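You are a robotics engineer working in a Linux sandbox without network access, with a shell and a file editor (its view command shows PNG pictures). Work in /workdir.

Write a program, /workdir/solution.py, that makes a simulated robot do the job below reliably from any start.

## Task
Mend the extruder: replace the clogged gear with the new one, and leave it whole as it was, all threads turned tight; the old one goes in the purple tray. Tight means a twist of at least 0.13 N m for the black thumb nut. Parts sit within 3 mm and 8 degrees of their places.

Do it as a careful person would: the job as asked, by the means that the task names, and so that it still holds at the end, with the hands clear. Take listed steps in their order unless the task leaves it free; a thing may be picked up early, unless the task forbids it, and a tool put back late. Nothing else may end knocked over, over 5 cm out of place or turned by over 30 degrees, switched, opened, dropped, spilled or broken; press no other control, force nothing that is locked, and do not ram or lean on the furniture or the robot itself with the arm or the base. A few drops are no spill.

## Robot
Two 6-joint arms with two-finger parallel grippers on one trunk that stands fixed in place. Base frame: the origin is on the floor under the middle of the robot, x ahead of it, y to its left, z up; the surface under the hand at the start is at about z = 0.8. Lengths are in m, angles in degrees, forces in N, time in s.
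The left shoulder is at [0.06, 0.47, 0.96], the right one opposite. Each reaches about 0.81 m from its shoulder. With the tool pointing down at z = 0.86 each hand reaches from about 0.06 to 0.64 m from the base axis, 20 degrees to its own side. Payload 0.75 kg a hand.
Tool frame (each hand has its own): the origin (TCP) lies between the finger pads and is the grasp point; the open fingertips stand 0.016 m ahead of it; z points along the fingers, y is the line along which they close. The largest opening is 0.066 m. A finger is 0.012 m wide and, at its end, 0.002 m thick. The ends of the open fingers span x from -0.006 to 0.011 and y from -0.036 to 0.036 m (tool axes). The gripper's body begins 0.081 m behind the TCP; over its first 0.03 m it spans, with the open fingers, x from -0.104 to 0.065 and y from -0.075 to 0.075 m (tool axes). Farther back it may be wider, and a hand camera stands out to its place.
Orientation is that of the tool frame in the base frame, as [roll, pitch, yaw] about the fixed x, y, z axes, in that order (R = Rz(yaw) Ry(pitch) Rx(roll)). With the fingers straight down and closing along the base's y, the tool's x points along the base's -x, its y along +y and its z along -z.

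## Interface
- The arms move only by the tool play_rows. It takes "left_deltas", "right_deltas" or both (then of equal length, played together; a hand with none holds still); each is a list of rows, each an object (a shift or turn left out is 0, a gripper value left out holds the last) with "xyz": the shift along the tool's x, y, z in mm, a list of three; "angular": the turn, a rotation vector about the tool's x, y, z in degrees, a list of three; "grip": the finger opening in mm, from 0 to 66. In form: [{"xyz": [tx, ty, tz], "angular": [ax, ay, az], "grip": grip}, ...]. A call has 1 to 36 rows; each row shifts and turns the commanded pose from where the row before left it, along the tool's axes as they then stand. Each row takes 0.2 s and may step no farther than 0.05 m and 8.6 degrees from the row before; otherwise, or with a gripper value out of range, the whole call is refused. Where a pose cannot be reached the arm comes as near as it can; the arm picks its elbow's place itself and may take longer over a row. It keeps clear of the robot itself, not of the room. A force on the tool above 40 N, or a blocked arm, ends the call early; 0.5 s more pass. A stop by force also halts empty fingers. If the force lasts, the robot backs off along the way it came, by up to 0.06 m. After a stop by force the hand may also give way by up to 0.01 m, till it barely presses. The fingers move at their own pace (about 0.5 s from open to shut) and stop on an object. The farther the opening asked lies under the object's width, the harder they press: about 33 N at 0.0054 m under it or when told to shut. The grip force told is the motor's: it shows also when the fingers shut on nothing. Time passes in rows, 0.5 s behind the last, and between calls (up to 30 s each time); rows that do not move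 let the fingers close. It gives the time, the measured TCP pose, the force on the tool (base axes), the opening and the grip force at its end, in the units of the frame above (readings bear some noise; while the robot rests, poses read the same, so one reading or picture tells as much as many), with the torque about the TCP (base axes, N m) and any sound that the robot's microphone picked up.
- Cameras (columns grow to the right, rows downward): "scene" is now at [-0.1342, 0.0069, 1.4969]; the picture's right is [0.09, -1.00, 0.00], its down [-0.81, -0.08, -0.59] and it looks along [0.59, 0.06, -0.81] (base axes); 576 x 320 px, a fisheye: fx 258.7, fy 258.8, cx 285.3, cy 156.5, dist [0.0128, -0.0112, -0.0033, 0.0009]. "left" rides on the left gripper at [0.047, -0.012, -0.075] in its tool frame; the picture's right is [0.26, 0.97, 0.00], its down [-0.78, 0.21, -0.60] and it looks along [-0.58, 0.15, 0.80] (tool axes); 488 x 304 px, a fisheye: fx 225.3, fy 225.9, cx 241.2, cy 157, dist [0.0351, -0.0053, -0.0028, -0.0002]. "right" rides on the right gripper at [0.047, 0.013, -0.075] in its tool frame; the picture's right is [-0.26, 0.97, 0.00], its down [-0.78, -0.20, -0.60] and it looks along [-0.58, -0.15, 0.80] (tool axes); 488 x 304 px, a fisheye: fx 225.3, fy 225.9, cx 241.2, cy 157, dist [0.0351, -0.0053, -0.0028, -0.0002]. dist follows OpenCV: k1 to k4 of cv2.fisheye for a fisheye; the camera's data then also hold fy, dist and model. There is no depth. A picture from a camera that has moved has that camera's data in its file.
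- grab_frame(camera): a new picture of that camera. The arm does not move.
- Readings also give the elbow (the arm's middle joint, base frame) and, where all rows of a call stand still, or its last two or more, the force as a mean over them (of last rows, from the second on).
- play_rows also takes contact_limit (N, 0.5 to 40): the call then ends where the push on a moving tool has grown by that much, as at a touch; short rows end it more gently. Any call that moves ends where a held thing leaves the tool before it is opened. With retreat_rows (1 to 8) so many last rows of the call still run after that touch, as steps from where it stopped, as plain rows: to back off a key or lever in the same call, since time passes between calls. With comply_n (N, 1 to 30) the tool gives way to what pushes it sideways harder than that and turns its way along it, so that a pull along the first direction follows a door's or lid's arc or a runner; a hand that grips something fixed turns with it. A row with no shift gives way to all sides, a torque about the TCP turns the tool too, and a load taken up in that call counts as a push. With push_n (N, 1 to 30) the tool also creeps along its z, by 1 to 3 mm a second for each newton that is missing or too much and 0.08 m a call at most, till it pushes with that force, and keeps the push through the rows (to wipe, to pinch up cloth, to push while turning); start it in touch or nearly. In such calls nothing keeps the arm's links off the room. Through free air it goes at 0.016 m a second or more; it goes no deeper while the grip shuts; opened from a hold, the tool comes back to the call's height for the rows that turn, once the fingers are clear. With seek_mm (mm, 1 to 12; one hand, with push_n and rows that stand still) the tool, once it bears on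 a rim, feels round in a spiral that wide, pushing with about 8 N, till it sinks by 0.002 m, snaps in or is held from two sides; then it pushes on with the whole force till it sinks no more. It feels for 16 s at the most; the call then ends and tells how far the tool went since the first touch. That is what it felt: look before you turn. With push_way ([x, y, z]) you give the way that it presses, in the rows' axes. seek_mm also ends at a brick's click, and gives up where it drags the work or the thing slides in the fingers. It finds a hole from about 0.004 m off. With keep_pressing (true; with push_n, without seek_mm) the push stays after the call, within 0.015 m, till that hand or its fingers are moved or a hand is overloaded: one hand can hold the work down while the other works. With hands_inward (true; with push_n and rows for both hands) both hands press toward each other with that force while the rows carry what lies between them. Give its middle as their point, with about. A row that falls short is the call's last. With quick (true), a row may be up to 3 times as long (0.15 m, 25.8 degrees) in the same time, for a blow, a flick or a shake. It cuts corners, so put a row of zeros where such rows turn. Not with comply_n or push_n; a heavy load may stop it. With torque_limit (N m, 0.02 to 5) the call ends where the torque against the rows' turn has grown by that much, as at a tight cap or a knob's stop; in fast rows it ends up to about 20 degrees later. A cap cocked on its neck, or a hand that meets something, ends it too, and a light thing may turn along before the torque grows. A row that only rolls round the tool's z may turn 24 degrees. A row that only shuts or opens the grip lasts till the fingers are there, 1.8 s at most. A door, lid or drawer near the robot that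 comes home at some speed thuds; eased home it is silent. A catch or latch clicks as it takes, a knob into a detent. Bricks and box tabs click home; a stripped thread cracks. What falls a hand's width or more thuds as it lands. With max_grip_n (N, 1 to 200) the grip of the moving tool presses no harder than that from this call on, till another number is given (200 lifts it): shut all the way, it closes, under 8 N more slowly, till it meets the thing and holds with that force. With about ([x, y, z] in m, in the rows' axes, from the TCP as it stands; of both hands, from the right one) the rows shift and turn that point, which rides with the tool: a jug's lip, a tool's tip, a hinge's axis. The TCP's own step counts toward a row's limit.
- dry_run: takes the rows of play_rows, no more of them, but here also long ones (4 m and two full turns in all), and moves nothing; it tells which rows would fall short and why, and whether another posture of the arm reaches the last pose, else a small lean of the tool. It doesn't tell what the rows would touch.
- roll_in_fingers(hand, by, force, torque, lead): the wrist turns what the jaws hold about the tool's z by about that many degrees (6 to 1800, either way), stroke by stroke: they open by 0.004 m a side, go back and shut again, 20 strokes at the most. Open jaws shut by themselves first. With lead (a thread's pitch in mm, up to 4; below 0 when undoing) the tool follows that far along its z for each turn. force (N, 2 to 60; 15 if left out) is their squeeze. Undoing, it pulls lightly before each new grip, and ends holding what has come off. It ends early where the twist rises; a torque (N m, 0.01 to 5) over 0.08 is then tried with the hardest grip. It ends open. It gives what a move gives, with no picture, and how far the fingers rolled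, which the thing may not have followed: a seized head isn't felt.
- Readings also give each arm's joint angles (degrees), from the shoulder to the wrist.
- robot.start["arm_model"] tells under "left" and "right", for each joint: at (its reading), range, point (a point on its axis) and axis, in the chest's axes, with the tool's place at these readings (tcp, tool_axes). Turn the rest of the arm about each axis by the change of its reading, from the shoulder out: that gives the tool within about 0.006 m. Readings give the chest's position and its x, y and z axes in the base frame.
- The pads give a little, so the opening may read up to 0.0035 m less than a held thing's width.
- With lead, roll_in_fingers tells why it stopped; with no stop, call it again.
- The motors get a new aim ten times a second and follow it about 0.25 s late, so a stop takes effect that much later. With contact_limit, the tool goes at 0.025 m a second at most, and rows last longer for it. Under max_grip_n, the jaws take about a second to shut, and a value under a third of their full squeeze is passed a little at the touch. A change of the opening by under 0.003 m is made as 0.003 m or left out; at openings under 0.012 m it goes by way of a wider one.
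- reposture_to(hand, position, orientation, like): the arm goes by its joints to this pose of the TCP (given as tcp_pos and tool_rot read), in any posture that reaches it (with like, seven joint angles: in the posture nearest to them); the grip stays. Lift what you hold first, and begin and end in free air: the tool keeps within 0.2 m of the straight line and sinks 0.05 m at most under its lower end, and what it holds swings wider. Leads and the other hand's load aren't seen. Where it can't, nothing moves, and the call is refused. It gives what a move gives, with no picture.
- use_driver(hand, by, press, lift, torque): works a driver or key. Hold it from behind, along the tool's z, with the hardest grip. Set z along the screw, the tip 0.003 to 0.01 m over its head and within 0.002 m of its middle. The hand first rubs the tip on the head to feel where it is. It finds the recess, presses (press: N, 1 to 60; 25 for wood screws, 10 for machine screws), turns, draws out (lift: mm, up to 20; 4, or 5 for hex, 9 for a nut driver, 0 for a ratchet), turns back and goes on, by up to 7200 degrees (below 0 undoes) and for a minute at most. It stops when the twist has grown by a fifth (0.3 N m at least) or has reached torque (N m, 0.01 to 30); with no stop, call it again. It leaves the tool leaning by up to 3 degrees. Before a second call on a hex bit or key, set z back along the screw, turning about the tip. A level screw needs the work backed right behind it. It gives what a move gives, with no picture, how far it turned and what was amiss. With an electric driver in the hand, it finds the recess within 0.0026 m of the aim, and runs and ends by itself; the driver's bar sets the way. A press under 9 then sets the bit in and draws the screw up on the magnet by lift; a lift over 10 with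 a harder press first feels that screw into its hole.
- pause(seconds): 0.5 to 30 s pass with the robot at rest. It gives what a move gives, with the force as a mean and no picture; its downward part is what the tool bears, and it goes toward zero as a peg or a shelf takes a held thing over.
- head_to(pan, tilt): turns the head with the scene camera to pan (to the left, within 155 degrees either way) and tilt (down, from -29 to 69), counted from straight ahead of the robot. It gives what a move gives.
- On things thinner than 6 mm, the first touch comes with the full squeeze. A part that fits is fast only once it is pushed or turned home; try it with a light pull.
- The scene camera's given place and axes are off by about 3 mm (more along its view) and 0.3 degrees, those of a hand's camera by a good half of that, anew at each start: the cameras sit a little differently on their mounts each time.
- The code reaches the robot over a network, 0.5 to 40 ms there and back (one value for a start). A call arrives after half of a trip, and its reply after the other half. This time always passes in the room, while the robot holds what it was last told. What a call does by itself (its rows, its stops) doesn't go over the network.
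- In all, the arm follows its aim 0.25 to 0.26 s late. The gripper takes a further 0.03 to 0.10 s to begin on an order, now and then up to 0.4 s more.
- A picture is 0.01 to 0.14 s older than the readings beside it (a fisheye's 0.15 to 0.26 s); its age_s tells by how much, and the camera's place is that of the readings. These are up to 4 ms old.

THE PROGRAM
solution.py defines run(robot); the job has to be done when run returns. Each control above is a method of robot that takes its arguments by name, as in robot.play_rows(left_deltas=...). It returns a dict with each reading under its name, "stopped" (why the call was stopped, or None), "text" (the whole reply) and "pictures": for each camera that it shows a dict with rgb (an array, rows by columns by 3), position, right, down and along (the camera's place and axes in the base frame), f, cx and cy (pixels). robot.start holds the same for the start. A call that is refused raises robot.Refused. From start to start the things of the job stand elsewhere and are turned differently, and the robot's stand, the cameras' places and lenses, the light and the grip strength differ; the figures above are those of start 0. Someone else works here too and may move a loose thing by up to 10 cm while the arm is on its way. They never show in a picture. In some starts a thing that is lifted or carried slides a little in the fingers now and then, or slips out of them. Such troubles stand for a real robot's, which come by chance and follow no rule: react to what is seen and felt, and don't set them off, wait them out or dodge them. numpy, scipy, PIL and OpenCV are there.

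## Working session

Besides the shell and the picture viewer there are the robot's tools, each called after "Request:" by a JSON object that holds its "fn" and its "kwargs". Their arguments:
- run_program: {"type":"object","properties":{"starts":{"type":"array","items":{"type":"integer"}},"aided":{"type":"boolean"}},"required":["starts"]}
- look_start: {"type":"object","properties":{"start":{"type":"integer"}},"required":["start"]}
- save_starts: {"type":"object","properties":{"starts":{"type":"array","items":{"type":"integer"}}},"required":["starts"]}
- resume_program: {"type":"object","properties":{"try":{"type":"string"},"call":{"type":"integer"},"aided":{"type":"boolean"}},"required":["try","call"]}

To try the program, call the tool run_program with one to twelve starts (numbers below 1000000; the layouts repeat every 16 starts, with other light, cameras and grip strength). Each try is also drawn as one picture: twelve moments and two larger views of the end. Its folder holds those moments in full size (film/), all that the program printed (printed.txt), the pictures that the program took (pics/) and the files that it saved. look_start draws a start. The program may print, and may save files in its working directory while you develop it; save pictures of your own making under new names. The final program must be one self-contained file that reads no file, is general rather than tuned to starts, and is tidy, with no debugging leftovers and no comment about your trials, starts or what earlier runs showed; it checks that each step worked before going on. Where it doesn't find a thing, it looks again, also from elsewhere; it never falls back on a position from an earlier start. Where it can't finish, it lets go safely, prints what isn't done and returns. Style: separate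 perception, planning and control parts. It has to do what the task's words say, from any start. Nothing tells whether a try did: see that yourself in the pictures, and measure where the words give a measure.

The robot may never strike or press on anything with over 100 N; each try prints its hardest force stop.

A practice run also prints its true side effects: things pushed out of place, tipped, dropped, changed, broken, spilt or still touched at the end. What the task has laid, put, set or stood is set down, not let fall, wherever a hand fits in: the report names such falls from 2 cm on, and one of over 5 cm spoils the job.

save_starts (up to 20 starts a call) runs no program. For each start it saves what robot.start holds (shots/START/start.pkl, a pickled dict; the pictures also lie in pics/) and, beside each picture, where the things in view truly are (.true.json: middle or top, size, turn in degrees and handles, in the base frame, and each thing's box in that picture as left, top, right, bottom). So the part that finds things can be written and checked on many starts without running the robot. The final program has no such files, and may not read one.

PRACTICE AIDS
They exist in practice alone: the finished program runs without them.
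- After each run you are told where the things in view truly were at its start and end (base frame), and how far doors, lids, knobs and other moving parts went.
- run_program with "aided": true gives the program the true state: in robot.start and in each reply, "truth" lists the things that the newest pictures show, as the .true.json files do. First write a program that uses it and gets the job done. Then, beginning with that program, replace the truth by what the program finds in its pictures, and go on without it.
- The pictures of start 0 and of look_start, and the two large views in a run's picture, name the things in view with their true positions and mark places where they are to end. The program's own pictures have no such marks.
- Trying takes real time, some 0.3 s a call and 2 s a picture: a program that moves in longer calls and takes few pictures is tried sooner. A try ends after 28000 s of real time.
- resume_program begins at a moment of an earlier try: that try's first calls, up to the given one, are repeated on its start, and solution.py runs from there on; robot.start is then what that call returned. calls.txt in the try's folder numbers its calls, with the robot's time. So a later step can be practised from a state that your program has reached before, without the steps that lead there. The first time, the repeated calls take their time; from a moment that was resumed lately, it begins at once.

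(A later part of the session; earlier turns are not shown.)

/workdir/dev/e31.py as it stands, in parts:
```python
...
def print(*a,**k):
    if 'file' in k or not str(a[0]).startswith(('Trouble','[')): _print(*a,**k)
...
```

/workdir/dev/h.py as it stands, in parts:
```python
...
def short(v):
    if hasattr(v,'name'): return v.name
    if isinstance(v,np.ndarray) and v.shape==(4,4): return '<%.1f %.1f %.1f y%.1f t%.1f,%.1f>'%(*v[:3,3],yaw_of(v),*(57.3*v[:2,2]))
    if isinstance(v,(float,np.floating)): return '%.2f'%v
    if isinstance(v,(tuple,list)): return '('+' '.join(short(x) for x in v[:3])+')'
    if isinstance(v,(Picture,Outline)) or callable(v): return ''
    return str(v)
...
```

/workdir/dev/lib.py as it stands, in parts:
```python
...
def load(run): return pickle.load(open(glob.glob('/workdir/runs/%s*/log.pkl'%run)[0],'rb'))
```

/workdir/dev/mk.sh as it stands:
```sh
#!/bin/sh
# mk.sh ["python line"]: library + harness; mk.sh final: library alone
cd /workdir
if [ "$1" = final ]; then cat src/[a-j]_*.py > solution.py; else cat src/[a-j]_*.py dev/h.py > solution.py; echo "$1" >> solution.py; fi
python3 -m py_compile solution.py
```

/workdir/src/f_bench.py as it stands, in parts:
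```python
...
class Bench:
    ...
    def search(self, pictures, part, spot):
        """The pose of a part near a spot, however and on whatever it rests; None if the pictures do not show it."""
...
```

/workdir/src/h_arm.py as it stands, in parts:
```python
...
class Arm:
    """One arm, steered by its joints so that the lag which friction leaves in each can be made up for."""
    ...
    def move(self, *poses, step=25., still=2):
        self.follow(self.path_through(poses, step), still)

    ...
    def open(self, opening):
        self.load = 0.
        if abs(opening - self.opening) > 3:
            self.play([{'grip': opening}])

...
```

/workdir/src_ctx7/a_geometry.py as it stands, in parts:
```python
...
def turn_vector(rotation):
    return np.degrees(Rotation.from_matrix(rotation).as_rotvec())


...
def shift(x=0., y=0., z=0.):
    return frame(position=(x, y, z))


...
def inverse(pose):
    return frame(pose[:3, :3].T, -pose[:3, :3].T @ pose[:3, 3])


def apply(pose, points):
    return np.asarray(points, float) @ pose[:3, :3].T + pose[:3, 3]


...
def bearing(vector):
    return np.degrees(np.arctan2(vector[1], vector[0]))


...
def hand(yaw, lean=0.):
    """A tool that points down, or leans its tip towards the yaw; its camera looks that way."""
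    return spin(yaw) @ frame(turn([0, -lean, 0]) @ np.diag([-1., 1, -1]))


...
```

```bash
cd /workdir && cat dev/k.py | head -30; python3 dev/k.py 036_start59 275 445 'new' | cut -c1-190 | head -120
```

```text
import sys,re
run,a,b=sys.argv[1],int(sys.argv[2]),int(sys.argv[3]);keep=sys.argv[4] if len(sys.argv)>4 else 'bla|new|clo|extcov';mode=sys.argv[5] if len(sys.argv)>5 else ''
last=None
for l in open('/workdir/runs/%s/trace.txt'%run):
    n=int(l[1:].split()[0])
    if not a<=n<=b: continue
    l=re.sub(r' +',' ',l.rstrip());l=re.sub(r'^\[(\d+) \d+\]',r'\1',l)
    if re.match(r'\d+ #',l):
        t=' '.join(m.group(0) for m in re.finditer(r'(?:%s)\w*\([^)]*\) y-?\d+ t\d+'%keep,l))
        head=re.match(r'\d+ #\d+ \w+( <[^>]*>)?',l)
        if t!=last or 'p' in mode: print(head.group(0) if 'p' in mode else ' '.join(l.split()[:3]),t if t!=last else '')
        last=t;continue
    if 'fit[' in l:
        if 'f' in mode: print(re.sub(r' in tool.*','',l))
        continue
    if re.search(r'land|> close_in|< examine|> examine|touch_down|wring',l) and 'l' not in mode: continue
    print(re.sub(r'; the commanded.*|\(the readings.*','',l)[:170])
277 #49 close_in newgea(240,204,10) y-13 t0
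283 < close_in =
284 shuts_on 13.84 = True 13.6
285 > put_on new gear
285 > offer new gear 45
286 !! stopped in row 9 (left hand): the held thing left the tool
286 !!! RECOVER the left hand lost what it held
289 > find new gear
293 #52 examine newgea(315,337,7) y-9 t90
301 attitude 0.81 <320.2 341.4 808.6 y79.1 t-9.0,-56.6> mid [318.6 331.5 808.5] from [318.5 319.8 824. ]
301 examine ( ) new gear [333.5 259.8] = True rest 1 askew 0 level None <320.2 341.4 808.6 y-100.9 t-9.0,-56.6>
301 crowded True gap 5.7 opening 41
301 > drag post [ 50. -10.]
307 #56 close_in 
313 < close_in =
314 shuts_on 7.61 = True 8.4
317 #59 finds_extruder newgea(315,337,7) y-9 t90
319 > drag post
319 > find new gear
332 attitude 0.90 <320.4 341.4 806.1 y-64.7 t-9.0,-56.6> mid [318.8 331.5 806.3] from [320.2 331.4 806.5]
332 examine ( ) new gear [320.2 341.4] = True rest 1 askew 0 level None <320.4 341.4 806.1 y115.3 t-9.0,-56.6>
332 > pick_up new gear 88.62
343 < close_in =
344 shuts_on 14.02 = True 13.6
345 > stand_up new gear
345 > put_at [317.3 88.6] -171.00
345 > set_down <316.1 88.3 821.0 y8.7 t0.3,0.4> 4
355 #67 put_at newgea(316,94,7) y99 t90
368 < close_in =
369 shuts_on 13.92 = True 13.6
370 > put_at [317.3 88.6] -171.00
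370 > set_down <306.4 86.9 818.9 y9.1 t38.2,6.2> 4
379 #72 put_at newgea(316,96,10) y114 t0
379 > find new gear
392 attitude 0.84 <318.7 90.4 799.0 y-0.0 t-1.0,-0.2> mid [318.5 90.4 809. ] from [318.9 90.6 809. ]
392 examine ( ) new gear [318.9 90.6] = True rest 0 askew 0 level None <318.7 90.4 799.0 y-0.0 t-1.0,-0.2>
392 crowded False gap 102.0 opening 36
392 > pick_up new gear 88.62
409 !!! RECOVER the new gear is not where it was
411 > find new gear
423 attitude 0.86 <318.6 90.3 798.9 y60.1 t-0.6,-0.3> mid [318.5 90.3 808.9] from [318.6 89.9 809. ]
423 examine ( ) new gear [318.6 89.9] = True rest 0 askew 0 level None <318.6 90.3 798.9 y60.1 t-0.6,-0.3>
423 crowded False gap 101.9 opening 35
423 > pick_up new gear 86.87
440 !!! RECOVER the new gear is not where it was
442 > find new gear
```

```bash
cd /workdir && python3 dev/k.py 036_start59 392 410 'new' flp | cut -c1-190; python3 dev/k.py 036_start59 355 370 'new' flp | cut -c1-190; grep -n "offs\|calibrate_joints" runs/036_start59/trace.txt | cut -c1-250
```

```text
392 #75 examine <311.3 81.7 879.7 y59.1 t-0.4,-0.0> newgea(316,96,10) y114 t0
392 attitude 0.84 <318.7 90.4 799.0 y-0.0 t-1.0,-0.2> mid [318.5 90.4 809. ] from [318.9 90.6 809. ]
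392 examine ( ) new gear [318.9 90.6] = True rest 0 askew 0 level None <318.7 90.4 799.0 y-0.0 t-1.0,-0.2>
392 < examine = True
392 crowded False gap 102.0 opening 36
392 > pick_up new gear 88.62
392 > close_in new gear <2.0 0.0 28.0 y-145.7 t0.0,0.0> (100 35) 35.64
395 #76 close_in <318.0 87.3 947.5 y33.7 t-1.8,-0.2> 
395 fit[3] 0.90 n47 <318.1 89.1 799.8 y-0.0 t-0.0,0.0> moved [-0.4 -1.3 -0.2]
397 #77 close_in <318.0 87.6 881.5 y34.0 t-0.5,-0.3> 
397 fit[3] 0.87 n60 <318.3 90.0 800.0 y-0.0 t-0.0,0.0> moved [ 0.2 0.9 -0. ]
399 land <319.9 91.1 828.0 y-145.7 t0.0,-0.0> miss [-1. 0.8 19. ] trim [-1. 1.2 -2. ]
400 #78 close_in <318.9 92.0 847.0 y34.0 t-0.5,-0.2> 
400 fit[3] 0.83 n77 <318.4 89.9 800.0 y-0.0 t-0.0,0.0> moved [ 0.1 -0.1 -0. ]
402 land <320.0 91.0 828.0 y-145.7 t0.0,-0.0> miss [-0.8 -0. 16.5] trim [-0.6 1.2 -4.4]
403 #79 close_in <319.3 91.0 844.5 y34.2 t-0.3,-0.2> 
403 fit[3] 0.78 n77 <318.0 90.3 799.9 y-0.0 t-0.1,0.1> moved [-0.4 0.4 -0.1]
405 land <319.6 91.5 827.9 y-145.7 t0.1,-0.1> miss [ 0.4 -0.2 13.7] trim [-0.8 1.3 -6. ]
406 #80 close_in <320.1 91.3 841.6 y34.0 t-0.4,0.0> 
406 fit[3] 0.72 n80 <318.1 90.2 799.7 y-0.0 t-0.1,0.1> moved [ 0.1 -0.1 -0.3]
408 land <319.7 91.4 827.7 y-145.7 t0.1,-0.1> miss [ 0.1 -0.1 12.2] trim [-0.9 1.4 -6. ]
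409 #81 close_in <319.8 91.3 839.9 y34.6 t-0.4,0.1> 
409 fit[3] 0.84 n81 <318.6 89.9 799.8 y0.0 t-0.1,0.1> moved [ 0.5 -0.3 -0.2]
409 !!! RECOVER the new gear is not where it was
355 #67 put_at <318.6 85.7 855.8 y-171.5 t-0.8,-0.4> newgea(316,94,7) y99 t90
355 fit[3] 0.86 n62 <307.6 87.1 806.5 y8.7 t56.6,8.7> moved [ 0.5 0.8 -1. ]
355 > close_in new gear <-4.3 0.0 22.1 y180.0 t38.3,0.0> (40) 35.90
359 #68 close_in <357.5 92.8 842.9 y-171.1 t41.8,6.4> 
359 fit[3] 0.65 n66 <307.3 86.7 807.5 y9.0 t56.6,8.9> moved [-0.3 -0.4 0. ]
361 land <326.4 89.7 819.1 y8.9 t-42.1,-6.6> miss [ 1. -0.5 -0.5] trim [-0.6 1.8 -0.3]
362 #69 close_in <327.4 89.2 818.7 y-170.9 t41.7,6.7> 
362 fit[3] 0.50 n91 <307.2 86.5 807.6 y-170.2 t56.5,9.3> moved [-0.1 -0.2 0.1]
364 land <326.3 89.7 819.2 y9.3 t-42.0,-6.9> miss [ 1.8 1. -0.3] trim [-1.7 1.2 -0.1]
365 #70 close_in <328.0 90.7 819.0 y-170.1 t41.7,7.1> 
365 fit[3] 0.51 n91 <307.1 86.7 808.0 y-168.8 t56.3,10.5> moved [-0.1 0.1 0.5]
367 land <326.1 90.2 819.6 y10.5 t-41.9,-7.8> miss [-0.1 -0.8 -0.8] trim [-1.6 1.7 0.4]
368 #71 close_in <326.1 89.4 818.8 y-169.1 t41.5,7.8> 
368 fit[3] 0.47 n94 <307.4 86.3 807.7 y-169.0 t56.3,10.7> moved [ 0.2 -0.3 0.2]
368 < close_in =
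369 shuts_on 13.92 = True 13.6
370 > put_at [317.3 88.6] -171.00
370 > set_down <306.4 86.9 818.9 y9.1 t38.2,6.2> 4
33:[29 51]    calibrate_joints (  ) <366.1 274.6 800.0 y-23.9 t0.0,0.0> (4 4 20) = <368.7 268.0 800.0 y-19.4 t0.0,0.0> [-0.9 -0.  -0.5  4.3 -0.5  1.8]
```

```bash
cd /workdir && ls runs/036_start59 runs/036_start59/pics | head -20; sed -n '369,393p' runs/036_start59/calls.txt | cut -c1-220; python3 dev/k.py 036_start59 369 392 'new' flp | cut -c1-190
```

```text
runs/036_start59:
calls.txt
ck1.pkl
ck2.pkl
ck3.pkl
ck4.pkl
ck5.pkl
ck6.pkl
film
film.png
log.pkl
pics
printed.txt
scene6.pkl
solution.py
trace.txt

runs/036_start59/pics:
000_left.json
000_left.png
369 494.5 s play_rows
370 495.6 s play_rows
371 496.4 s play_rows
372 497.8 s play_rows
373 503.3 s play_rows
374 504.0 s play_rows
375 505.0 s play_rows
376 505.7 s play_rows
377 506.6 s play_rows
378 508.6 s play_rows
379 508.6 s grab_frame
380 509.6 s play_rows
381 510.8 s play_rows
382 512.0 s play_rows
383 516.4 s play_rows
384 516.4 s grab_frame
385 517.7 s play_rows
386 519.3 s play_rows
387 521.4 s play_rows
388 521.4 s grab_frame
389 522.8 s play_rows
390 524.4 s play_rows
391 526.4 s play_rows
392 526.4 s grab_frame
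393 530.9 s play_rows
369 shuts_on 13.92 = True 13.6
370 > put_at [317.3 88.6] -171.00
370 > set_down <306.4 86.9 818.9 y9.1 t38.2,6.2> 4
375 touch_down <306.4 86.9 818.9 y9.1 t38.2,6.2> 4 at [ 0.9 0.2 18. ]
379 #72 put_at <283.1 81.9 894.2 y-172.7 t-38.9,-6.8> newgea(316,96,10) y114 t0
379 fit[3] 0.81 n53 <318.9 90.6 800.1 y-171.1 t0.0,-0.0> moved [0.6 1.8 0.1]
379 > find new gear
379 > examine new gear [318.9 90.6]
384 #73 examine <327.8 89.9 876.9 y-170.8 t-0.3,-0.2> 
388 #74 examine <311.6 97.5 879.9 y-55.9 t-0.3,-0.3> 
392 #75 examine <311.3 81.7 879.7 y59.1 t-0.4,-0.0> 
392 attitude 0.84 <318.7 90.4 799.0 y-0.0 t-1.0,-0.2> mid [318.5 90.4 809. ] from [318.9 90.6 809. ]
392 examine ( ) new gear [318.9 90.6] = True rest 0 askew 0 level None <318.7 90.4 799.0 y-0.0 t-1.0,-0.2>
392 < examine = True
392 crowded False gap 102.0 opening 36
392 > pick_up new gear 88.62
392 > close_in new gear <2.0 0.0 28.0 y-145.7 t0.0,0.0> (100 35) 35.64
```

```bash
cd /workdir && cat > solution.py <<'E'
def run(robot):
    print(robot.start['text'][:1500]); print(robot.start['stopped'])
E
```

```text
(no output)
```

Request:
{"fn": "resume_program", "kwargs": {"try": "036_start59", "call": 373, "aided": true}}

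```text
start 59: the program ran to its end; ended at 503 s after 0 calls; force stops 0; side effects: drive wheel is still touched; picture: runs/037_start59/film.png
truly, at the start (base frame, m): extruder motor middle [0.363, 0.266, 0.839], turned -19.0 degrees; new gear middle [0.24, 0.204, 0.81], turned -13.0 degrees; extruder cover middle [0.366, 0.274, 0.869], turned -19.0 degrees; black thumb nut middle [0.346, 0.264, 0.88], turned -19.0 degrees; black thumb nut middle [0.385, 0.284, 0.88], turned -19.0 degrees; clogged gear middle [0.366, 0.274, 0.854], turned -19.0 degrees; worn tray top [0.37, -0.1, 0.804], turned -87.0 degrees; purple tray middle [0.37, -0.1, 0.811], turned -87.0 degrees; sanding block middle [0.54, 0.05, 0.815], turned -75.0 degrees; grey printed cover middle [0.525, 0.21, 0.815], turned -90.0 degrees; kitchen scale tare button middle [0.564, -0.185, 0.819], slid to -0.0 (shut 0.0, open 0.002); scrap mill crank middle [0.68, 0.513, 0.935], turned to 0.0 degrees (shut 0.0, open 360.0); purple misprint middle [0.56, 0.35, 0.818], turned -90.0 degrees; hex key middle [0.62, 0.19, 0.802], turned -85.0 degrees; kitchen scale middle [0.65, -0.13, 0.809], turned -90.0 degrees; green misprint middle [0.58, 0.295, 0.817], turned -90.0 degrees
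truly, at the end (base frame, m): extruder motor middle [0.409, 0.261, 0.839], turned 12.0 degrees; new gear middle [0.316, 0.094, 0.83], turned 115.0 degrees; extruder cover middle [0.378, 0.414, 0.804], turned 34.0 degrees; black thumb nut middle [0.41, 0.176, 0.806], turned 130.0 degrees; black thumb nut middle [0.31, 0.176, 0.806], turned 111.0 degrees; worn tray top [0.371, -0.101, 0.804], turned -87.0 degrees; purple tray middle [0.371, -0.101, 0.811], turned -87.0 degrees; sanding block middle [0.54, 0.05, 0.815], turned -75.0 degrees; grey printed cover middle [0.525, 0.21, 0.815], turned -90.0 degrees; hex key middle [0.62, 0.19, 0.802], turned -85.0 degrees; green misprint middle [0.58, 0.295, 0.817], turned -90.0 degrees; purple misprint middle [0.56, 0.35, 0.818], turned -90.0 degrees; kitchen scale tare button middle [0.564, -0.185, 0.819], slid to -0.0 (shut 0.0, open 0.002); blue pla filament spool middle [0.605, -0.39, 0.831], turned -70.0 degrees; orange printed mount middle [0.69, 0.18, 0.81], turned -90.0 degrees; kitchen scale middle [0.65, -0.13, 0.809], turned -90.0 degrees
truly, parts that move: kitchen scale tare button slides from 0 (shut) to 2 (open) mm: -0 at the start, -0 to -0 on the way, -0 at the end; scrap mill crank turns from 0 (shut) to 360 (open) degrees: 0 at the start, 0 to 0 on the way, 0 at the end; scrap mill drawer slides from 0 (shut) to 85 (open) mm: 0 at the start, 0 to 0 on the way, 0 at the end
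clock: 503.3
left_tcp_pos: [0.3096, 0.0833, 0.8431]
left_tool_rot: [-175.7, -46.0, 1.3]
left_contact_force: [0.2, 0.4, 0.9]
left_ft_torque: [0.04, 0.0, 0.03]
left_width: 0.0136
left_finger_force: 33.1
left_joint angles: [75.2, 30.2, 0.0, 103.6, -58.7, 56.8, -62.9]
left_elbow: [0.112, 0.274, 1.1889]
right_tcp_pos: [0.3029, -0.4032, 1.0824]
right_tool_rot: [178.5, 0.9, -164.1]
right_contact_force: [-0.1, 0.7, 0.5]
right_ft_torque: [0.01, 0.0, -0.02]
right_width: 0.0661
right_finger_force: 0.0
right_joint angles: [14.2, -20.7, 0.0, 106.8, 1.5, 93.1, -1.7]
right_elbow: [0.011, -0.4821, 1.2622]
left joints allow a turn about the tool's z of: [110.0, -230.0]
chest position: [0.0, 0.0, 0.96]
chest axes: [[1.0, 0.0, 0.0], [0.0, 1.0, 0.0], [0.0, 0.0, 1.0]]
head pan, tilt: [2.9, 52.0]
None
```

Request:
{"fn": "resume_program", "kwargs": {"try": "036_start59", "call": 374, "aided": true}}

```text
start 59: the program ran to its end; ended at 504 s after 0 calls; force stops 0; side effects: drive wheel is still touched; picture: runs/038_start59/film.png
truly, at the start (base frame, m): extruder motor middle [0.363, 0.266, 0.839], turned -19.0 degrees; new gear middle [0.24, 0.204, 0.81], turned -13.0 degrees; extruder cover middle [0.366, 0.274, 0.869], turned -19.0 degrees; black thumb nut middle [0.346, 0.264, 0.88], turned -19.0 degrees; black thumb nut middle [0.385, 0.284, 0.88], turned -19.0 degrees; clogged gear middle [0.366, 0.274, 0.854], turned -19.0 degrees; worn tray top [0.37, -0.1, 0.804], turned -87.0 degrees; purple tray middle [0.37, -0.1, 0.811], turned -87.0 degrees; sanding block middle [0.54, 0.05, 0.815], turned -75.0 degrees; grey printed cover middle [0.525, 0.21, 0.815], turned -90.0 degrees; kitchen scale tare button middle [0.564, -0.185, 0.819],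 slid to -0.0 (shut 0.0, open 0.002); scrap mill crank middle [0.68, 0.513, 0.935], turned to 0.0 degrees (shut 0.0, open 360.0); purple misprint middle [0.56, 0.35, 0.818], turned -90.0 degrees; hex key middle [0.62, 0.19, 0.802], turned -85.0 degrees; kitchen scale middle [0.65, -0.13, 0.809], turned -90.0 degrees; green misprint middle [0.58, 0.295, 0.817], turned -90.0 degrees
truly, at the end (base frame, m): extruder motor middle [0.409, 0.261, 0.839], turned 12.0 degrees; new gear middle [0.316, 0.094, 0.829], turned 115.0 degrees; black thumb nut middle [0.31, 0.176, 0.806], turned 111.0 degrees; worn tray top [0.371, -0.101, 0.804], turned -87.0 degrees; purple tray middle [0.371, -0.101, 0.811], turned -87.0 degrees; sanding block middle [0.54, 0.05, 0.815], turned -75.0 degrees; grey printed cover middle [0.525, 0.21, 0.815], turned -90.0 degrees; hex key middle [0.62, 0.19, 0.802], turned -85.0 degrees; green misprint middle [0.58, 0.295, 0.817], turned -90.0 degrees; purple misprint middle [0.56, 0.35, 0.818], turned -90.0 degrees; kitchen scale tare button middle [0.564, -0.185, 0.819], slid to -0.0 (shut 0.0, open 0.002); blue pla filament spool middle [0.605, -0.39, 0.831], turned -70.0 degrees; orange printed mount middle [0.69, 0.18, 0.81], turned -90.0 degrees; kitchen scale middle [0.65, -0.13, 0.809], turned -90.0 degrees; steel parts dish middle [0.72, 0.07, 0.821], turned -90.0 degrees; orange petg filament spool middle [0.605, -0.615, 0.831], turned -120.0 degrees
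truly, parts that move: kitchen scale tare button slides from 0 (shut) to 2 (open) mm: -0 at the start, -0 to -0 on the way, -0 at the end; scrap mill crank turns from 0 (shut) to 360 (open) degrees: 0 at the start, 0 to 0 on the way, 0 at the end
clock: 504.0
left_tcp_pos: [0.3096, 0.0832, 0.8424]
left_tool_rot: [-175.7, -46.0, 1.3]
left_contact_force: [0.1, 0.4, 1.0]
left_ft_torque: [0.04, 0.0, 0.03]
left_width: 0.0136
left_finger_force: 33.1
left_joint angles: [75.2, 30.3, 0.0, 103.6, -58.8, 56.8, -62.8]
left_elbow: [0.112, 0.274, 1.1889]
left hand out of reach, approached as far as the arm can: row 1 (row 1: the arm would meet the robot's body; short by 0.008 m and 0.0 degrees)
right_tcp_pos: [0.3029, -0.4032, 1.0824]
right_tool_rot: [178.5, 0.9, -164.1]
right_contact_force: [-0.1, 0.7, 0.5]
right_ft_torque: [0.01, 0.0, -0.02]
right_width: 0.0661
right_finger_force: 0.0
right_joint angles: [14.2, -20.7, 0.0, 106.8, 1.5, 93.1, -1.7]
right_elbow: [0.011, -0.4821, 1.2622]
left joints allow a turn about the tool's z of: [110.0, -230.0]
chest position: [0.0, 0.0, 0.96]
chest axes: [[1.0, 0.0, 0.0], [0.0, 1.0, 0.0], [0.0, 0.0, 1.0]]
head pan, tilt: [2.9, 52.0]
None
```

```bash
cd /workdir && cat > dev/e32.py <<'E'
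import re
def rows_for(aim,goals):
    rows=[]
    for g in goals:
        st=inverse(aim)@g;rows.append({'xyz':st[:3,3].tolist(),'angular':turn_vector(st[:3,:3]).tolist()});aim=g
    return rows
def run(robot):
    a=Arm(robot,'left');b=Arm(robot,'right')
    b.move(shift(310,-400,1080)@hand(16));a.move(shift(400,200,1080)@hand(-40))
    first=True
    for z in (820,880):
      for yaw,lean in ((0,48),(-30,48),(30,48),(-60,48),(60,48),(0,28),(None,0)):
        out=[]
        for y in (-100,0,80,160,240,320):
            yw=yaw if yaw is not None else bearing(np.array([200-60,y-470]))
            xs=np.arange(380,59,-10.)
            goals=[shift(380,y,z+100)@hand(yw,lean)]+[shift(x,y,z)@hand(yw,lean) for x in xs]
            t=robot.dry_run(left_deltas=rows_for(a.aim,goals))['text']
            if first and 'body' in t: print(t[:700]);first=False
            m=re.search(r'row (\d+): the arm would meet',t)
            o=re.search(r'row (\d+): ([^;]*);',t)
            if m: g=goals[int(m.group(1))-1];out.append('y%d x%d w%s'%(y,g[0,3],np.round(apply(g,(0,0,-200))).astype(int)))
            else: out.append('y%d %s'%(y,(o.group(1)+o.group(2)[:14]) if o else 'ok'))
        print(z,yaw,lean,' | '.join(out))
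    p=a.aim@shift(z=-10);
    def rep():
        r=robot.pause(seconds=.5);return r['left_tcp_pos'],r['left_tool_rot'],r['left_joint angles']
    pos,rot,ang=rep();print(pos,rot,ang,short(a.aim))
    r=robot.reposture_to(hand='left',position=pos,orientation=rot,like=ang);print(r['clock'],r['text'][:900]);print(rep())
E
sh dev/mk.sh "$(cat dev/e32.py)"; sed -n 1,200p src/a_geometry.py | grep -n "def hand" -A6
```

```text
109:def hand(yaw, lean=0.):
110-    """A tool that points down, or leans its tip towards the yaw; its camera looks that way."""
111-    return spin(yaw) @ frame(turn([0, -lean, 0]) @ np.diag([-1., 1, -1]))
112-
113-
114-def grid(xs, ys):
115-    return np.stack(np.meshgrid(xs, ys, indexing='ij'), -1)
```

Request:
{"fn": "run_program", "kwargs": {"starts": [59], "aided": true}}

```text
start 59: the program ran to its end; ended at 12 s after 89 calls; force stops 0; side effects: none; picture: runs/039_start59/film.png
truly, at the start (base frame, m): extruder motor middle [0.363, 0.266, 0.839], turned -19.0 degrees; new gear middle [0.24, 0.204, 0.81], turned -13.0 degrees; extruder cover middle [0.366, 0.274, 0.869], turned -19.0 degrees; black thumb nut middle [0.346, 0.264, 0.88], turned -19.0 degrees; black thumb nut middle [0.385, 0.284, 0.88], turned -19.0 degrees; clogged gear middle [0.366, 0.274, 0.854], turned -19.0 degrees; worn tray top [0.37, -0.1, 0.804], turned -87.0 degrees; purple tray middle [0.37, -0.1, 0.811], turned -87.0 degrees; sanding block middle [0.54, 0.05, 0.815], turned -75.0 degrees; grey printed cover middle [0.525, 0.21, 0.815], turned -90.0 degrees; kitchen scale tare button middle [0.564, -0.185, 0.819], slid to -0.0 (shut 0.0, open 0.002); scrap mill crank middle [0.68, 0.513, 0.935], turned to 0.0 degrees (shut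 0.0, open 360.0); purple misprint middle [0.56, 0.35, 0.818], turned -90.0 degrees; hex key middle [0.62, 0.19, 0.802], turned -85.0 degrees; kitchen scale middle [0.65, -0.13, 0.809], turned -90.0 degrees; green misprint middle [0.58, 0.295, 0.817], turned -90.0 degrees
truly, at the end (base frame, m): extruder motor middle [0.363, 0.266, 0.839], turned -19.0 degrees; new gear middle [0.24, 0.204, 0.81], turned -13.0 degrees; extruder cover middle [0.366, 0.274, 0.869], turned -19.0 degrees; black thumb nut middle [0.346, 0.264, 0.88], turned -19.0 degrees; black thumb nut middle [0.385, 0.284, 0.88], turned -19.0 degrees; worn tray top [0.37, -0.1, 0.804], turned -87.0 degrees; grey printed cover middle [0.525, 0.21, 0.815], turned -90.0 degrees; sanding block middle [0.54, 0.05, 0.815], turned -75.0 degrees; green misprint middle [0.58, 0.295, 0.817], turned -90.0 degrees; purple misprint middle [0.56, 0.35, 0.818], turned -90.0 degrees; hex key middle [0.62, 0.19, 0.802], turned -85.0 degrees; blue pla filament spool middle [0.605, -0.39, 0.831], turned -70.0 degrees; orange printed mount middle [0.69, 0.18, 0.81], turned -90.0 degrees; purple tray middle [0.37, -0.1, 0.811], turned -87.0 degrees; blue printed mount middle [0.71, 0.27, 0.81], turned -90.0 degrees; kitchen scale tare button middle [0.564, -0.185, 0.819], slid to -0.0 (shut 0.0, open 0.002)
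truly, parts that move: kitchen scale tare button slides from 0 (shut) to 2 (open) mm: -0 at the start, -0 to -0 on the way, -0 at the end; scrap mill crank turns from 0 (shut) to 360 (open) degrees: 0 at the start, 0 to 0 on the way, 0 at the end
1 234 954] | y240 1the arm can't  | y320 1the arm can't 
820 30 48 y-100 1the arm is str | y0 x250 w[121 -74 954] | y80 x250 w[121   6 954] | y160 x250 w[121  86 954] | y240 x250 w[121 166 954] | y320 x250 w[121 246 954]
820 -60 48 y-100 x240 w[166  29 954] | y0 9joint 4, 6 at  | y80 13joint 4, 6 at  | y160 15joint 6 at its | y240 x240 w[166 369 954] | y320 x240 w[166 449 954]
820 60 48 y-100 1the arm is str | y0 1the arm is str | y80 x240 w[166 -49 954] | y160 x240 w[166  31 954] | y240 x240 w[166 111 954] | y320 x240 w[166 191 954]
820 0 28 y-100 1the arm is str | y0 x190 w[ 96   0 997] | y80 x190 w[ 96  80 997] | y160 x190 w[ 96 160 997] | y240 x190 w[ 96 240 997] | y320 x190 w[ 96 320 997]
820 None 0 y-100 1the arm is str | y0 x210 w[ 210    0 1020] | y80 x210 w[ 210   80 1020] | y160 x210 w[ 210  160 1020] | y240 x210 w[ 210  240 1020] | y320 x210 w[ 210  320 1020]
880 0 48 y-100 1the arm is str | y0 ok | y80 ok | y160 ok | y240 ok | y320 x140 w[  -9  320 1014]
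880 -30 48 y-100 ok | y0 ok | y80 ok | y160 ok | y240 ok | y320 10joint 4, 6 at 
880 30 48 y-100 1the arm is str | y0 ok | y80 ok | y160 ok | y240 ok | y320 ok
880 -60 48 y-100 ok | y0 ok | y80 13joint 4, 6 at  | y160 17joint 4, 6 at  | y240 22joint 4, 6 at  | y320 x200 w[ 126  449 1014]
880 60 48 y-100 1the arm is str | y0 1the arm is str | y80 ok | y160 ok | y240 ok | y320 ok
880 0 28 y-100 1the arm is str | y0 ok | y80 ok | y160 ok | y240 ok | y320 x90 w[  -4  320 1057]
880 None 0 y-100 1the arm is str | y0 1the arm is str | y80 ok | y160 ok | y240 ok | y320 ok
[0.4002, 0.1991, 1.0804] [179.2, -0.4, 139.9] [38.9, 16.0, 0.0, 64.8, -0.8, 99.6, -1.4] <400.2 198.0 1080.3 y139.4 t0.2,0.1>
11.2 clock: 11.2
left_tcp_pos: [0.4007, 0.1991, 1.0775]
left_tool_rot: [179.2, -0.9, 139.9]
left_contact_force: [-1.0, -0.9, 1.3]
left_ft_torque: [-0.05, -0.01, -0.01]
left_width: 0.0661
left_finger_force: 0.1
left_joint angles: [38.9, 16.4, 0.0, 64.8, -0.8, 99.7, -1.4]
left_elbow: [0.1699, 0.3809, 1.2309]
right_tcp_pos: [0.3049, -0.4017, 1.0798]
right_tool_rot: [178.4, 0.3, -163.9]
right_contact_force: [2.4, 0.0, 0.6]
right_ft_torque: [-0.01, -0.05, -0.04]
right_width: 0.0661
right_finger_force: 0.1
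right_joint angles: [14.4, -19.9, 0.0, 106.7, 1.6, 93.0, -1.7]
right_elbow: [0.015, -0.481, 1.2619]
chest position: [0.0, 0.0, 0.96]
chest axes: [[1.0, 0.0, 0.0], [0.0, 1.0, 0.0], [0.0, 0.0, 1.0]]
head pan, tilt: [0.6, 52.6]
([0.4004, 0.1992, 1.0766], [179.2, -1.0, 139.9], [38.9, 16.4, 0.0, 64.9, -0.8, 99.7, -1.4])
```

```bash
cd /workdir && head -c 2200 runs/039_start59/printed.txt | cut -c1-420 | tail -n +1; python3 - <<'E'
import pickle,glob,numpy as np
out=[]
for d in sorted(glob.glob('runs/03[36]_start*/ck1.pkl')):
    s=pickle.load(open(d,'rb'))['state']['ground'];e=s['edge'];c=s['corner']
    j=int(round((100-c[1])/5));xs=np.nonzero(e[:,j])[0]
    out.append((int(d.split('start')[1].split('/')[0])%16,int(c[0]+5*xs.min())))
print(sorted(out))
E
```

```text
left hand would fall short: row 13, 14, 15, 16, 17, 18, 19, 20, 21, 22, 23, 24, 25, 26, 27, 28, 29, 30, 31, 32, 33, 34 (row 13: the arm would meet the robot's body; short by 0.009 m and 0.0 degrees; no clear posture reaches the last pose from here)
820 0 48 y-100 x270 w[ 121 -100  954] | y0 x270 w[121   0 954] | y80 x270 w[121  80 954] | y160 x270 w[121 160 954] | y240 x270 w[121 240 954] | y320 x270 w[121 320 954]
820 -30 48 y-100 x260 w[131 -26 954] | y0 x260 w[131  74 954] | y80 x260 w[131 154 954] | y160 x260 w[131 234 954] | y240 1the arm can't  | y320 1the arm can't 
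820 30 48 y-100 1the arm is str | y0 x250 w[121 -74 954] | y80 x250 w[121   6 954] | y160 x250 w[121  86 954] | y240 x250 w[121 166 954] | y320 x250 w[121 246 954]
820 -60 48 y-100 x240 w[166  29 954] | y0 9joint 4, 6 at  | y80 13joint 4, 6 at  | y160 15joint 6 at its | y240 x240 w[166 369 954] | y320 x240 w[166 449 954]
820 60 48 y-100 1the arm is str | y0 1the arm is str | y80 x240 w[166 -49 954] | y160 x240 w[166  31 954] | y240 x240 w[166 111 954] | y320 x240 w[166 191 954]
820 0 28 y-100 1the arm is str | y0 x190 w[ 96   0 997] | y80 x190 w[ 96  80 997] | y160 x190 w[ 96 160 997] | y240 x190 w[ 96 240 997] | y320 x190 w[ 96 320 997]
820 None 0 y-100 1the arm is str | y0 x210 w[ 210    0 1020] | y80 x210 w[ 210   80 1020] | y160 x210 w[ 210  160 1020] | y240 x210 w[ 210  240 1020] | y320 x210 w[ 210  320 1020]
880 0 48 y-100 1the arm is str | y0 ok | y80 ok | y160 ok | y240 ok | y320 x140 w[  -9  320 1014]
880 -30 48 y-100 ok | y0 ok | y80 ok | y160 ok | y240 ok | y320 10joint 4, 6 at 
880 30 48 y-100 1the arm is str | y0 ok | y80 ok | y160 ok | y240 ok | y320 ok
880 -60 48 y-100 ok | y0 ok | y80 13joint 4, 6 at  | y160 17joint 4, 6 at  | y240 22joint 4, 6 at  | y320 x200 w[ 126  449 1014]
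880 60 48 y-100 1the arm is str | y0 1the arm is str | y80 ok | y160 ok | y240 ok | y320 ok
880 0 28 y-100 1the arm is str | y0 ok | y80 ok | y160 ok | y240 ok | y320 x90 w[  -4  320 1057]
880 None 0 y-100 1the arm is str | y0 1the arm is str | y80 ok | y160 ok | y240 ok | y320 ok
[0.4002, 0.1991, 1.0804] [179.2, -0.4, 139.9] [38.9, 16.0, 0.0, 64.8, -0.8, 99.6, -1.4] <400.2 198.0 1080.3 y139.4 t0.2,0.1>
[(0, 290), (1, 200), (2, 300), (2, 310), (4, 205), (5, 205), (6, 205), (8, 205), (8, 210), (9, 305), (10, 205), (10, 210), (11, 200), (12, 205), (12, 205), (13, 250), (13, 255), (14, 205), (14, 205), (15, 260)]
```

```bash
cd /workdir && python3 dev/k.py 036_start60 254 275 'pur|clo' flp | cut -c1-170 | head -30; echo; python3 dev/k.py 036_start60 303 325 'extcov' fp | cut -c1-170 | head -20; echo; python3 dev/k.py 036_start66 358 380 'bla' fp | cut -c1-170 | head -14;  grep -c "crowded True" runs/036_start*/trace.txt; grep "crowded" runs/036_start66/trace.txt
```

```text
254 #43 close_in <369.4 67.4 872.1 y-29.0 t-0.4,-0.2> clogea(362,69,54) y-73 t0
254 fit[15] 0.76 n403 <367.8 68.6 799.6 y-73.9 t-0.2,-0.1> moved [ 0. 0.1 -0.4]
254 < close_in =
255 shuts_on 13.96 = True 13.3
255 > draw_off 44.00
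257 #44 draw_off <369.8 67.5 902.1 y-29.4 t-0.5,-0.6> clogea(363,69,84) y-74 t1
257 fit[3] 0.59 n44 <368.9 68.9 873.2 y-74.3 t-0.3,-0.5> moved [ 0.8 -0. -0.4]
257 fit[12] 0.85 n241 <368.2 68.4 800.1 y-73.9 t-0.6,-0.4> moved [ 0.4 -0.2 0.1]
257 < draw_off = True
257 > put_in_tray
260 #45 put_in_tray <362.9 -69.9 872.9 y-61.3 t-7.4,11.7> clogea(358,-72,56) y-106 t14
260 fit[3] 0.90 n48 <365.6 -74.1 844.8 y-106.9 t-7.3,11.7> moved [ 0. -0.2 0.2]
260 fit[5] 0.41 n173 <376.4 -101.4 796.8 y93.3 t-0.0,0.0> moved [ 2.8 -6.6 -3.2]
260 !!! RECOVER the tray is not where it was
260 > find tray
262 #46 find <337.6 -25.5 977.4 y-61.2 t-4.8,7.7> clogea(332,-26,160) y-106 t9
262 fit[3] 0.90 n50 <338.9 -27.7 949.1 y-106.4 t-4.6,7.9> moved [ 0. -0.2 0.3]
262 fit[12] 0.90 n78 <366.8 68.6 799.5 y-74.4 t-0.0,-0.1> moved [-1.3 0.2 -0.5]
262 fit[3] 0.00 n0 <264.5 -7.1 800.0 y-89.4 t0.0,0.0> moved [0. 0. 0.]
262 places_for tray [373.6 -94.8] = (<375.2 -99.2 800.0 y93.0 t0.0,0.0> <366.8 -86.0 800.0 y12.0 t0.0,0.0> <368.0 -70.4 800.0 y108.0 t0.0,0.0>)
262 fit[5] 0.52 n88 <379.0 -101.5 798.6 y96.5 t-0.0,0.0> moved [ 5.4 -6.7 -1.4]
262 > put_in_tray
264 #47 put_in_tray <367.2 -76.3 866.7 y-60.7 t-8.7,14.7> clogea(363,-80,49) y-106 t17
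264 fit[3] 0.88 n48 <370.6 -82.0 839.0 y-106.9 t-8.7,14.8> moved [ 0. -0.2 0.3]
264 fit[5] 0.62 n185 <380.4 -101.2 794.6 y93.1 t-0.0,0.3> moved [ 1.5 0.2 -5.4]
264 > set_down <369.7 -76.9 828.3 y119.5 t7.8,-13.7> 6
267 touch_down <369.7 -76.9 828.3 y119.5 t7.8,-13.7> 6 at [1.7 0.4 4.5]
271 #48 put_in_tray <367.9 -64.7 861.1 y-60.8 t-8.5,12.0> clogea(370,-81,14) y-105 t0
271 fit[3] 0.90 n68 <377.5 -83.5 799.9 y-106.3 t0.0,0.0> moved [ 5.1 -5.5 -0.1]
271 === done; next ck6 at call 271

307 #59 close_in <265.9 -6.2 916.5 y0.5 t-0.5,-0.3> extcov(259,-6,4) y-90 t0
307 fit[3] 0.99 n105 <265.2 -6.9 799.8 y-89.3 t-0.0,-0.0> moved [ 0.8 0.1 -0.2]
309 #60 close_in <267.8 -5.2 850.3 y0.4 t-0.4,-0.6> extcov(289,87,4) y-81 t0
309 fit[3] 0.01 n132 <283.2 -24.7 800.2 y-96.5 t-0.0,0.0> moved [ 17.9 -17.8 0.2]
309 !!! RECOVER the cover is not where it was
311 > find cover
315 #61 examine <276.9 -4.9 861.0 y177.8 t-0.7,-0.3> 
319 #62 examine <262.3 3.8 858.9 y-66.5 t-0.4,-0.3> 
323 #63 examine <258.3 -12.0 859.5 y48.2 t-0.5,-0.4> 
323 attitude 0.30 <318.2 29.2 883.2 y150.0 t3.5,38.0> mid [318.5 31.8 886.2] from [320.2 33.1 886.5]
323 attitude 0.30 <294.1 50.0 833.6 y-170.2 t-8.1,50.7> mid [293.5 53.5 835.4] from [290.2 53.1 829. ]
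323 attitude 0.14 <216.7 -67.4 827.0 y-114.7 t-54.3,7.0> mid [212.9 -66.9 828.2] from [212.7 -66.9 829. ]
323 examine ( ) cover [265.2 -6.9] = False rest 0 askew 0 level None <265.2 -6.9 799.8 y-89.3 t-0.0,-0.0>

360 #74 put_on <405.8 96.9 914.8 y72.2 t0.3,0.8> blanut(361,205,6) y126 t0 blanut(428,205,6) y106 t0
360 fit[18] 0.92 n218 <404.8 94.9 800.3 y-18.9 t0.1,-0.5> moved [0.5 0.2 0.3]
360 is_seated cover = True
360 === done; next ck8 at call 360
360 === STEP 8 screw_on first nut
360 crowded False gap 31.3 opening 40
360 > pick_up first nut 150.00
364 #75 close_in <431.0 208.0 919.8 y114.9 t-0.2,0.3> 
364 fit[4] 0.43 n48 <430.2 207.7 800.1 y-15.9 t0.0,0.0> moved [ 0.6 -0.5 0.1]
364 !!! RECOVER the first nut is not where it was
366 > find first nut
370 #76 examine <440.5 214.1 866.4 y-150.3 t-0.1,0.2> 
374 #77 examine <421.1 211.8 869.9 y-35.0 t-0.1,0.3> 
378 #78 examine <427.7 195.3 864.9 y79.9 t-0.1,0.3> 
runs/036_start56/trace.txt:0
runs/036_start57/trace.txt:0
runs/036_start58/trace.txt:0
runs/036_start59/trace.txt:1
runs/036_start60/trace.txt:0
runs/036_start61/trace.txt:0
runs/036_start62/trace.txt:0
runs/036_start66/trace.txt:0
[285 394]  crowded False gap 15.9 opening 36
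[322 433]  crowded False gap 123.6 opening 63
[360 474]  crowded False gap 31.3 opening 40
[378 498]  crowded False gap 30.0 opening 41
[483 630]  crowded False gap 29.2 opening 40
```

```bash
cd /workdir && cat dev/t54.py; grep -n "class Blocked" -B12 -A8 src/*.py | cut -d- -f3- | head -40; cat src/c_models.py | sed -n 1,60p
```

```text
import sys
exec(open('/workdir/dev/t51.py').read().split("if __name__")[0])
sh=np.array([60,470,960.])
def two(k):
    c=C[k];b,part,pics=setup(c);t0=time.time();ok=b.examine(pics,part,c['exam']['spot']);t=c['truth']
    s='%d %s z%d t%d: %s'%(k,part.name,1000*t['centre'][2]-800,t['tilt'],ok)
    if ok:
        s+=' rest %s level %s'%('askew' if part.is_askew() else part.rests.index(part.rest),part.level)
        if part.level is None:
            t1=time.time();g,o=best_grasp(sh,b,part);sw=swept_points(part.pose@inverse(g),o,part.breadth(g));gp=b.gap(sw,but=[part])
            s+=' d%.0f open %.0f breadth %.1f gap %.1f/%d exgap %.1f %.1fs'%(norm((part.pose-b.extruder.pose)[:2,3]),o,part.breadth(g),gp.min(),(gp<1.5).sum(),b.extruder.gap(sw).min(),time.time()-t1)
            if is_crowded(sh,b,part):
                w=working_place(sh,b,[part]);s+=' CROWDED %s %s room %.0f'%(handle(sh,b).name,w,slide_room(b,slid(b.extruder.pose,w)))
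                b.extruder.pose=shift(*w)@b.extruder.pose;s+=' then %s'%is_crowded(sh,b,part)
    return s
from multiprocessing import Pool
for s in Pool(2).imap(two,eval(sys.argv[1])): print(s,flush=True)
import cv2
import numpy as np
from scipy import ndimage
from scipy.optimize import least_squares
from scipy.spatial import ConvexHull
from scipy.spatial.transform import Rotation


class Trouble(Exception):
    """A step did not work out."""


src/a_geometry.py:17:class Blocked(Trouble):
    """An arm has run into something."""

    def __init__(self, side, reason, spot):
        super().__init__('the %s arm was stopped: %s' % (side, reason))
        self.spot = spot


class Missing(Trouble):
# ---------------------------------------------------------------- perception: the things of the job

WOOD, RED, WHITE, BLACK = (140, 100, 76), (140, 27, 22), (205, 188, 175), (45, 40, 39)
ALLOY, PURPLE = (145, 128, 122), (125, 40, 110)
STEEL, BRASS, SOOT, VOID, SHADE = (170, 155, 150), (190, 140, 45), (65, 55, 45), (14, 12, 11), (100, 90, 85)

TABLE = 800.                                  # height of the table top
STUDS = ((15.5, 15.5), (-15.5, -15.5))        # the extruder's frame: on the table, under its shaft
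GEAR_SEAT, SHAFT_TOP, COVER_SEAT, NUT_SEAT, STUD_TOP = 44., 62.5, 65., 73., 78.
THREAD_START, PITCH = 77.5, .8
LEVER_X = 17.                                 # the lever points along -y
TRAY_FLOOR = 4.


def motor_solids(flank=False):
    """The motor with its drive, as it shows from above or, with its flank, from the side."""
    if flank:
        solids = [square(42, 4, (0, 9), ALLOY, False), square(41, 4, (9, 31), BLACK), square(42, 4, (31, 40), ALLOY, False),
                  box((-13, 13), (-20.7, -20.5), (13, 27), WHITE), square(42, 2.2, (40, 43.8), RED)]
    else:
        solids = [square(42, 5, (0, 40), WOOD, False), square(42.2, 2.2, (42, 43), RED)]
    solids += [box((13, 20.8), (-19, 8), (43, 46), RED), box((13.8, 20.3), (-45.3, -18.5), (45, 51.4), RED),
               box((-1.5, 9), (12.5, 21), (43, 53), RED, False), box((1, 7), (21, 29), (45.5, 51.5), WOOD, False),
               Rod(13.8, 0, 10.8, 48, 52.4, STEEL), Rod(0, 0, 5, 43, SHAFT_TOP, STEEL)]
    for x, y in STUDS:
        solids += [Rod(x, y, 8.6, 43, COVER_SEAT, RED), Rod(x, y, 4.5, COVER_SEAT, STUD_TOP, STEEL)]
    return solids


def gear_solids(z, colour):
    return [Rod(0, 0, 14.9, z, z + 20, colour), disc(0, 0, 5, z + 20, VOID), disc(0, 0, 5, z - .02, VOID)]


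def cover_solids(z):
    return [square(42, .3, (z, z + 8), WHITE)] + [disc(x, y, 5.5, z + 8, SHADE) for x, y in STUDS]


def shaded_cover_solids():
    """The cover as it shows on its edge against the light."""
    return [square(42, .3, (0, 8), SOOT), box((21, 21.02), (-21, 21), (0, 8), WHITE)]


def nut_solids(z, x=0, y=0):
    return [Rod(x, y, 19.8, z + 3.3, z + 13, BLACK), Rod(x, y, 12, z, z + 3.3, BLACK),
            disc(x, y, 5.2, z + 13, VOID), disc(x, y, 5.2, z - .02, VOID)]


def tray_solids():
    spans = [((-55, -52), (-40, 40)), ((52, 55), (-40, 40)), ((-52, 52), (-40, -37)), ((-52, 52), (37, 40))]
    return [box(xs, ys, (0, 22), PURPLE) for xs, ys in spans] + [box((-52, 52), (-37, 37), (0, TRAY_FLOOR), PURPLE, False)]


def finger_solids(opening, back=-50):
    """The two wedges of the gripper in the tool's frame, as far back as asked."""
    share = (17 - back) / 47
    tip = [(x, y, 17) for x in (-1.8, 8.4) for y in (.4, 1.7)]
    root = [(x, y, back) for x in (-1.8 - 15.2 * share, 8.4 + 9.2 * share) for y in (.4 + 3.9 * share, 1.7 + 22 * share)]
    return [Block([(x, side * (y + opening / 2), z) for x, y, z in tip + root], BLACK) for side in (-1, 1)]
```

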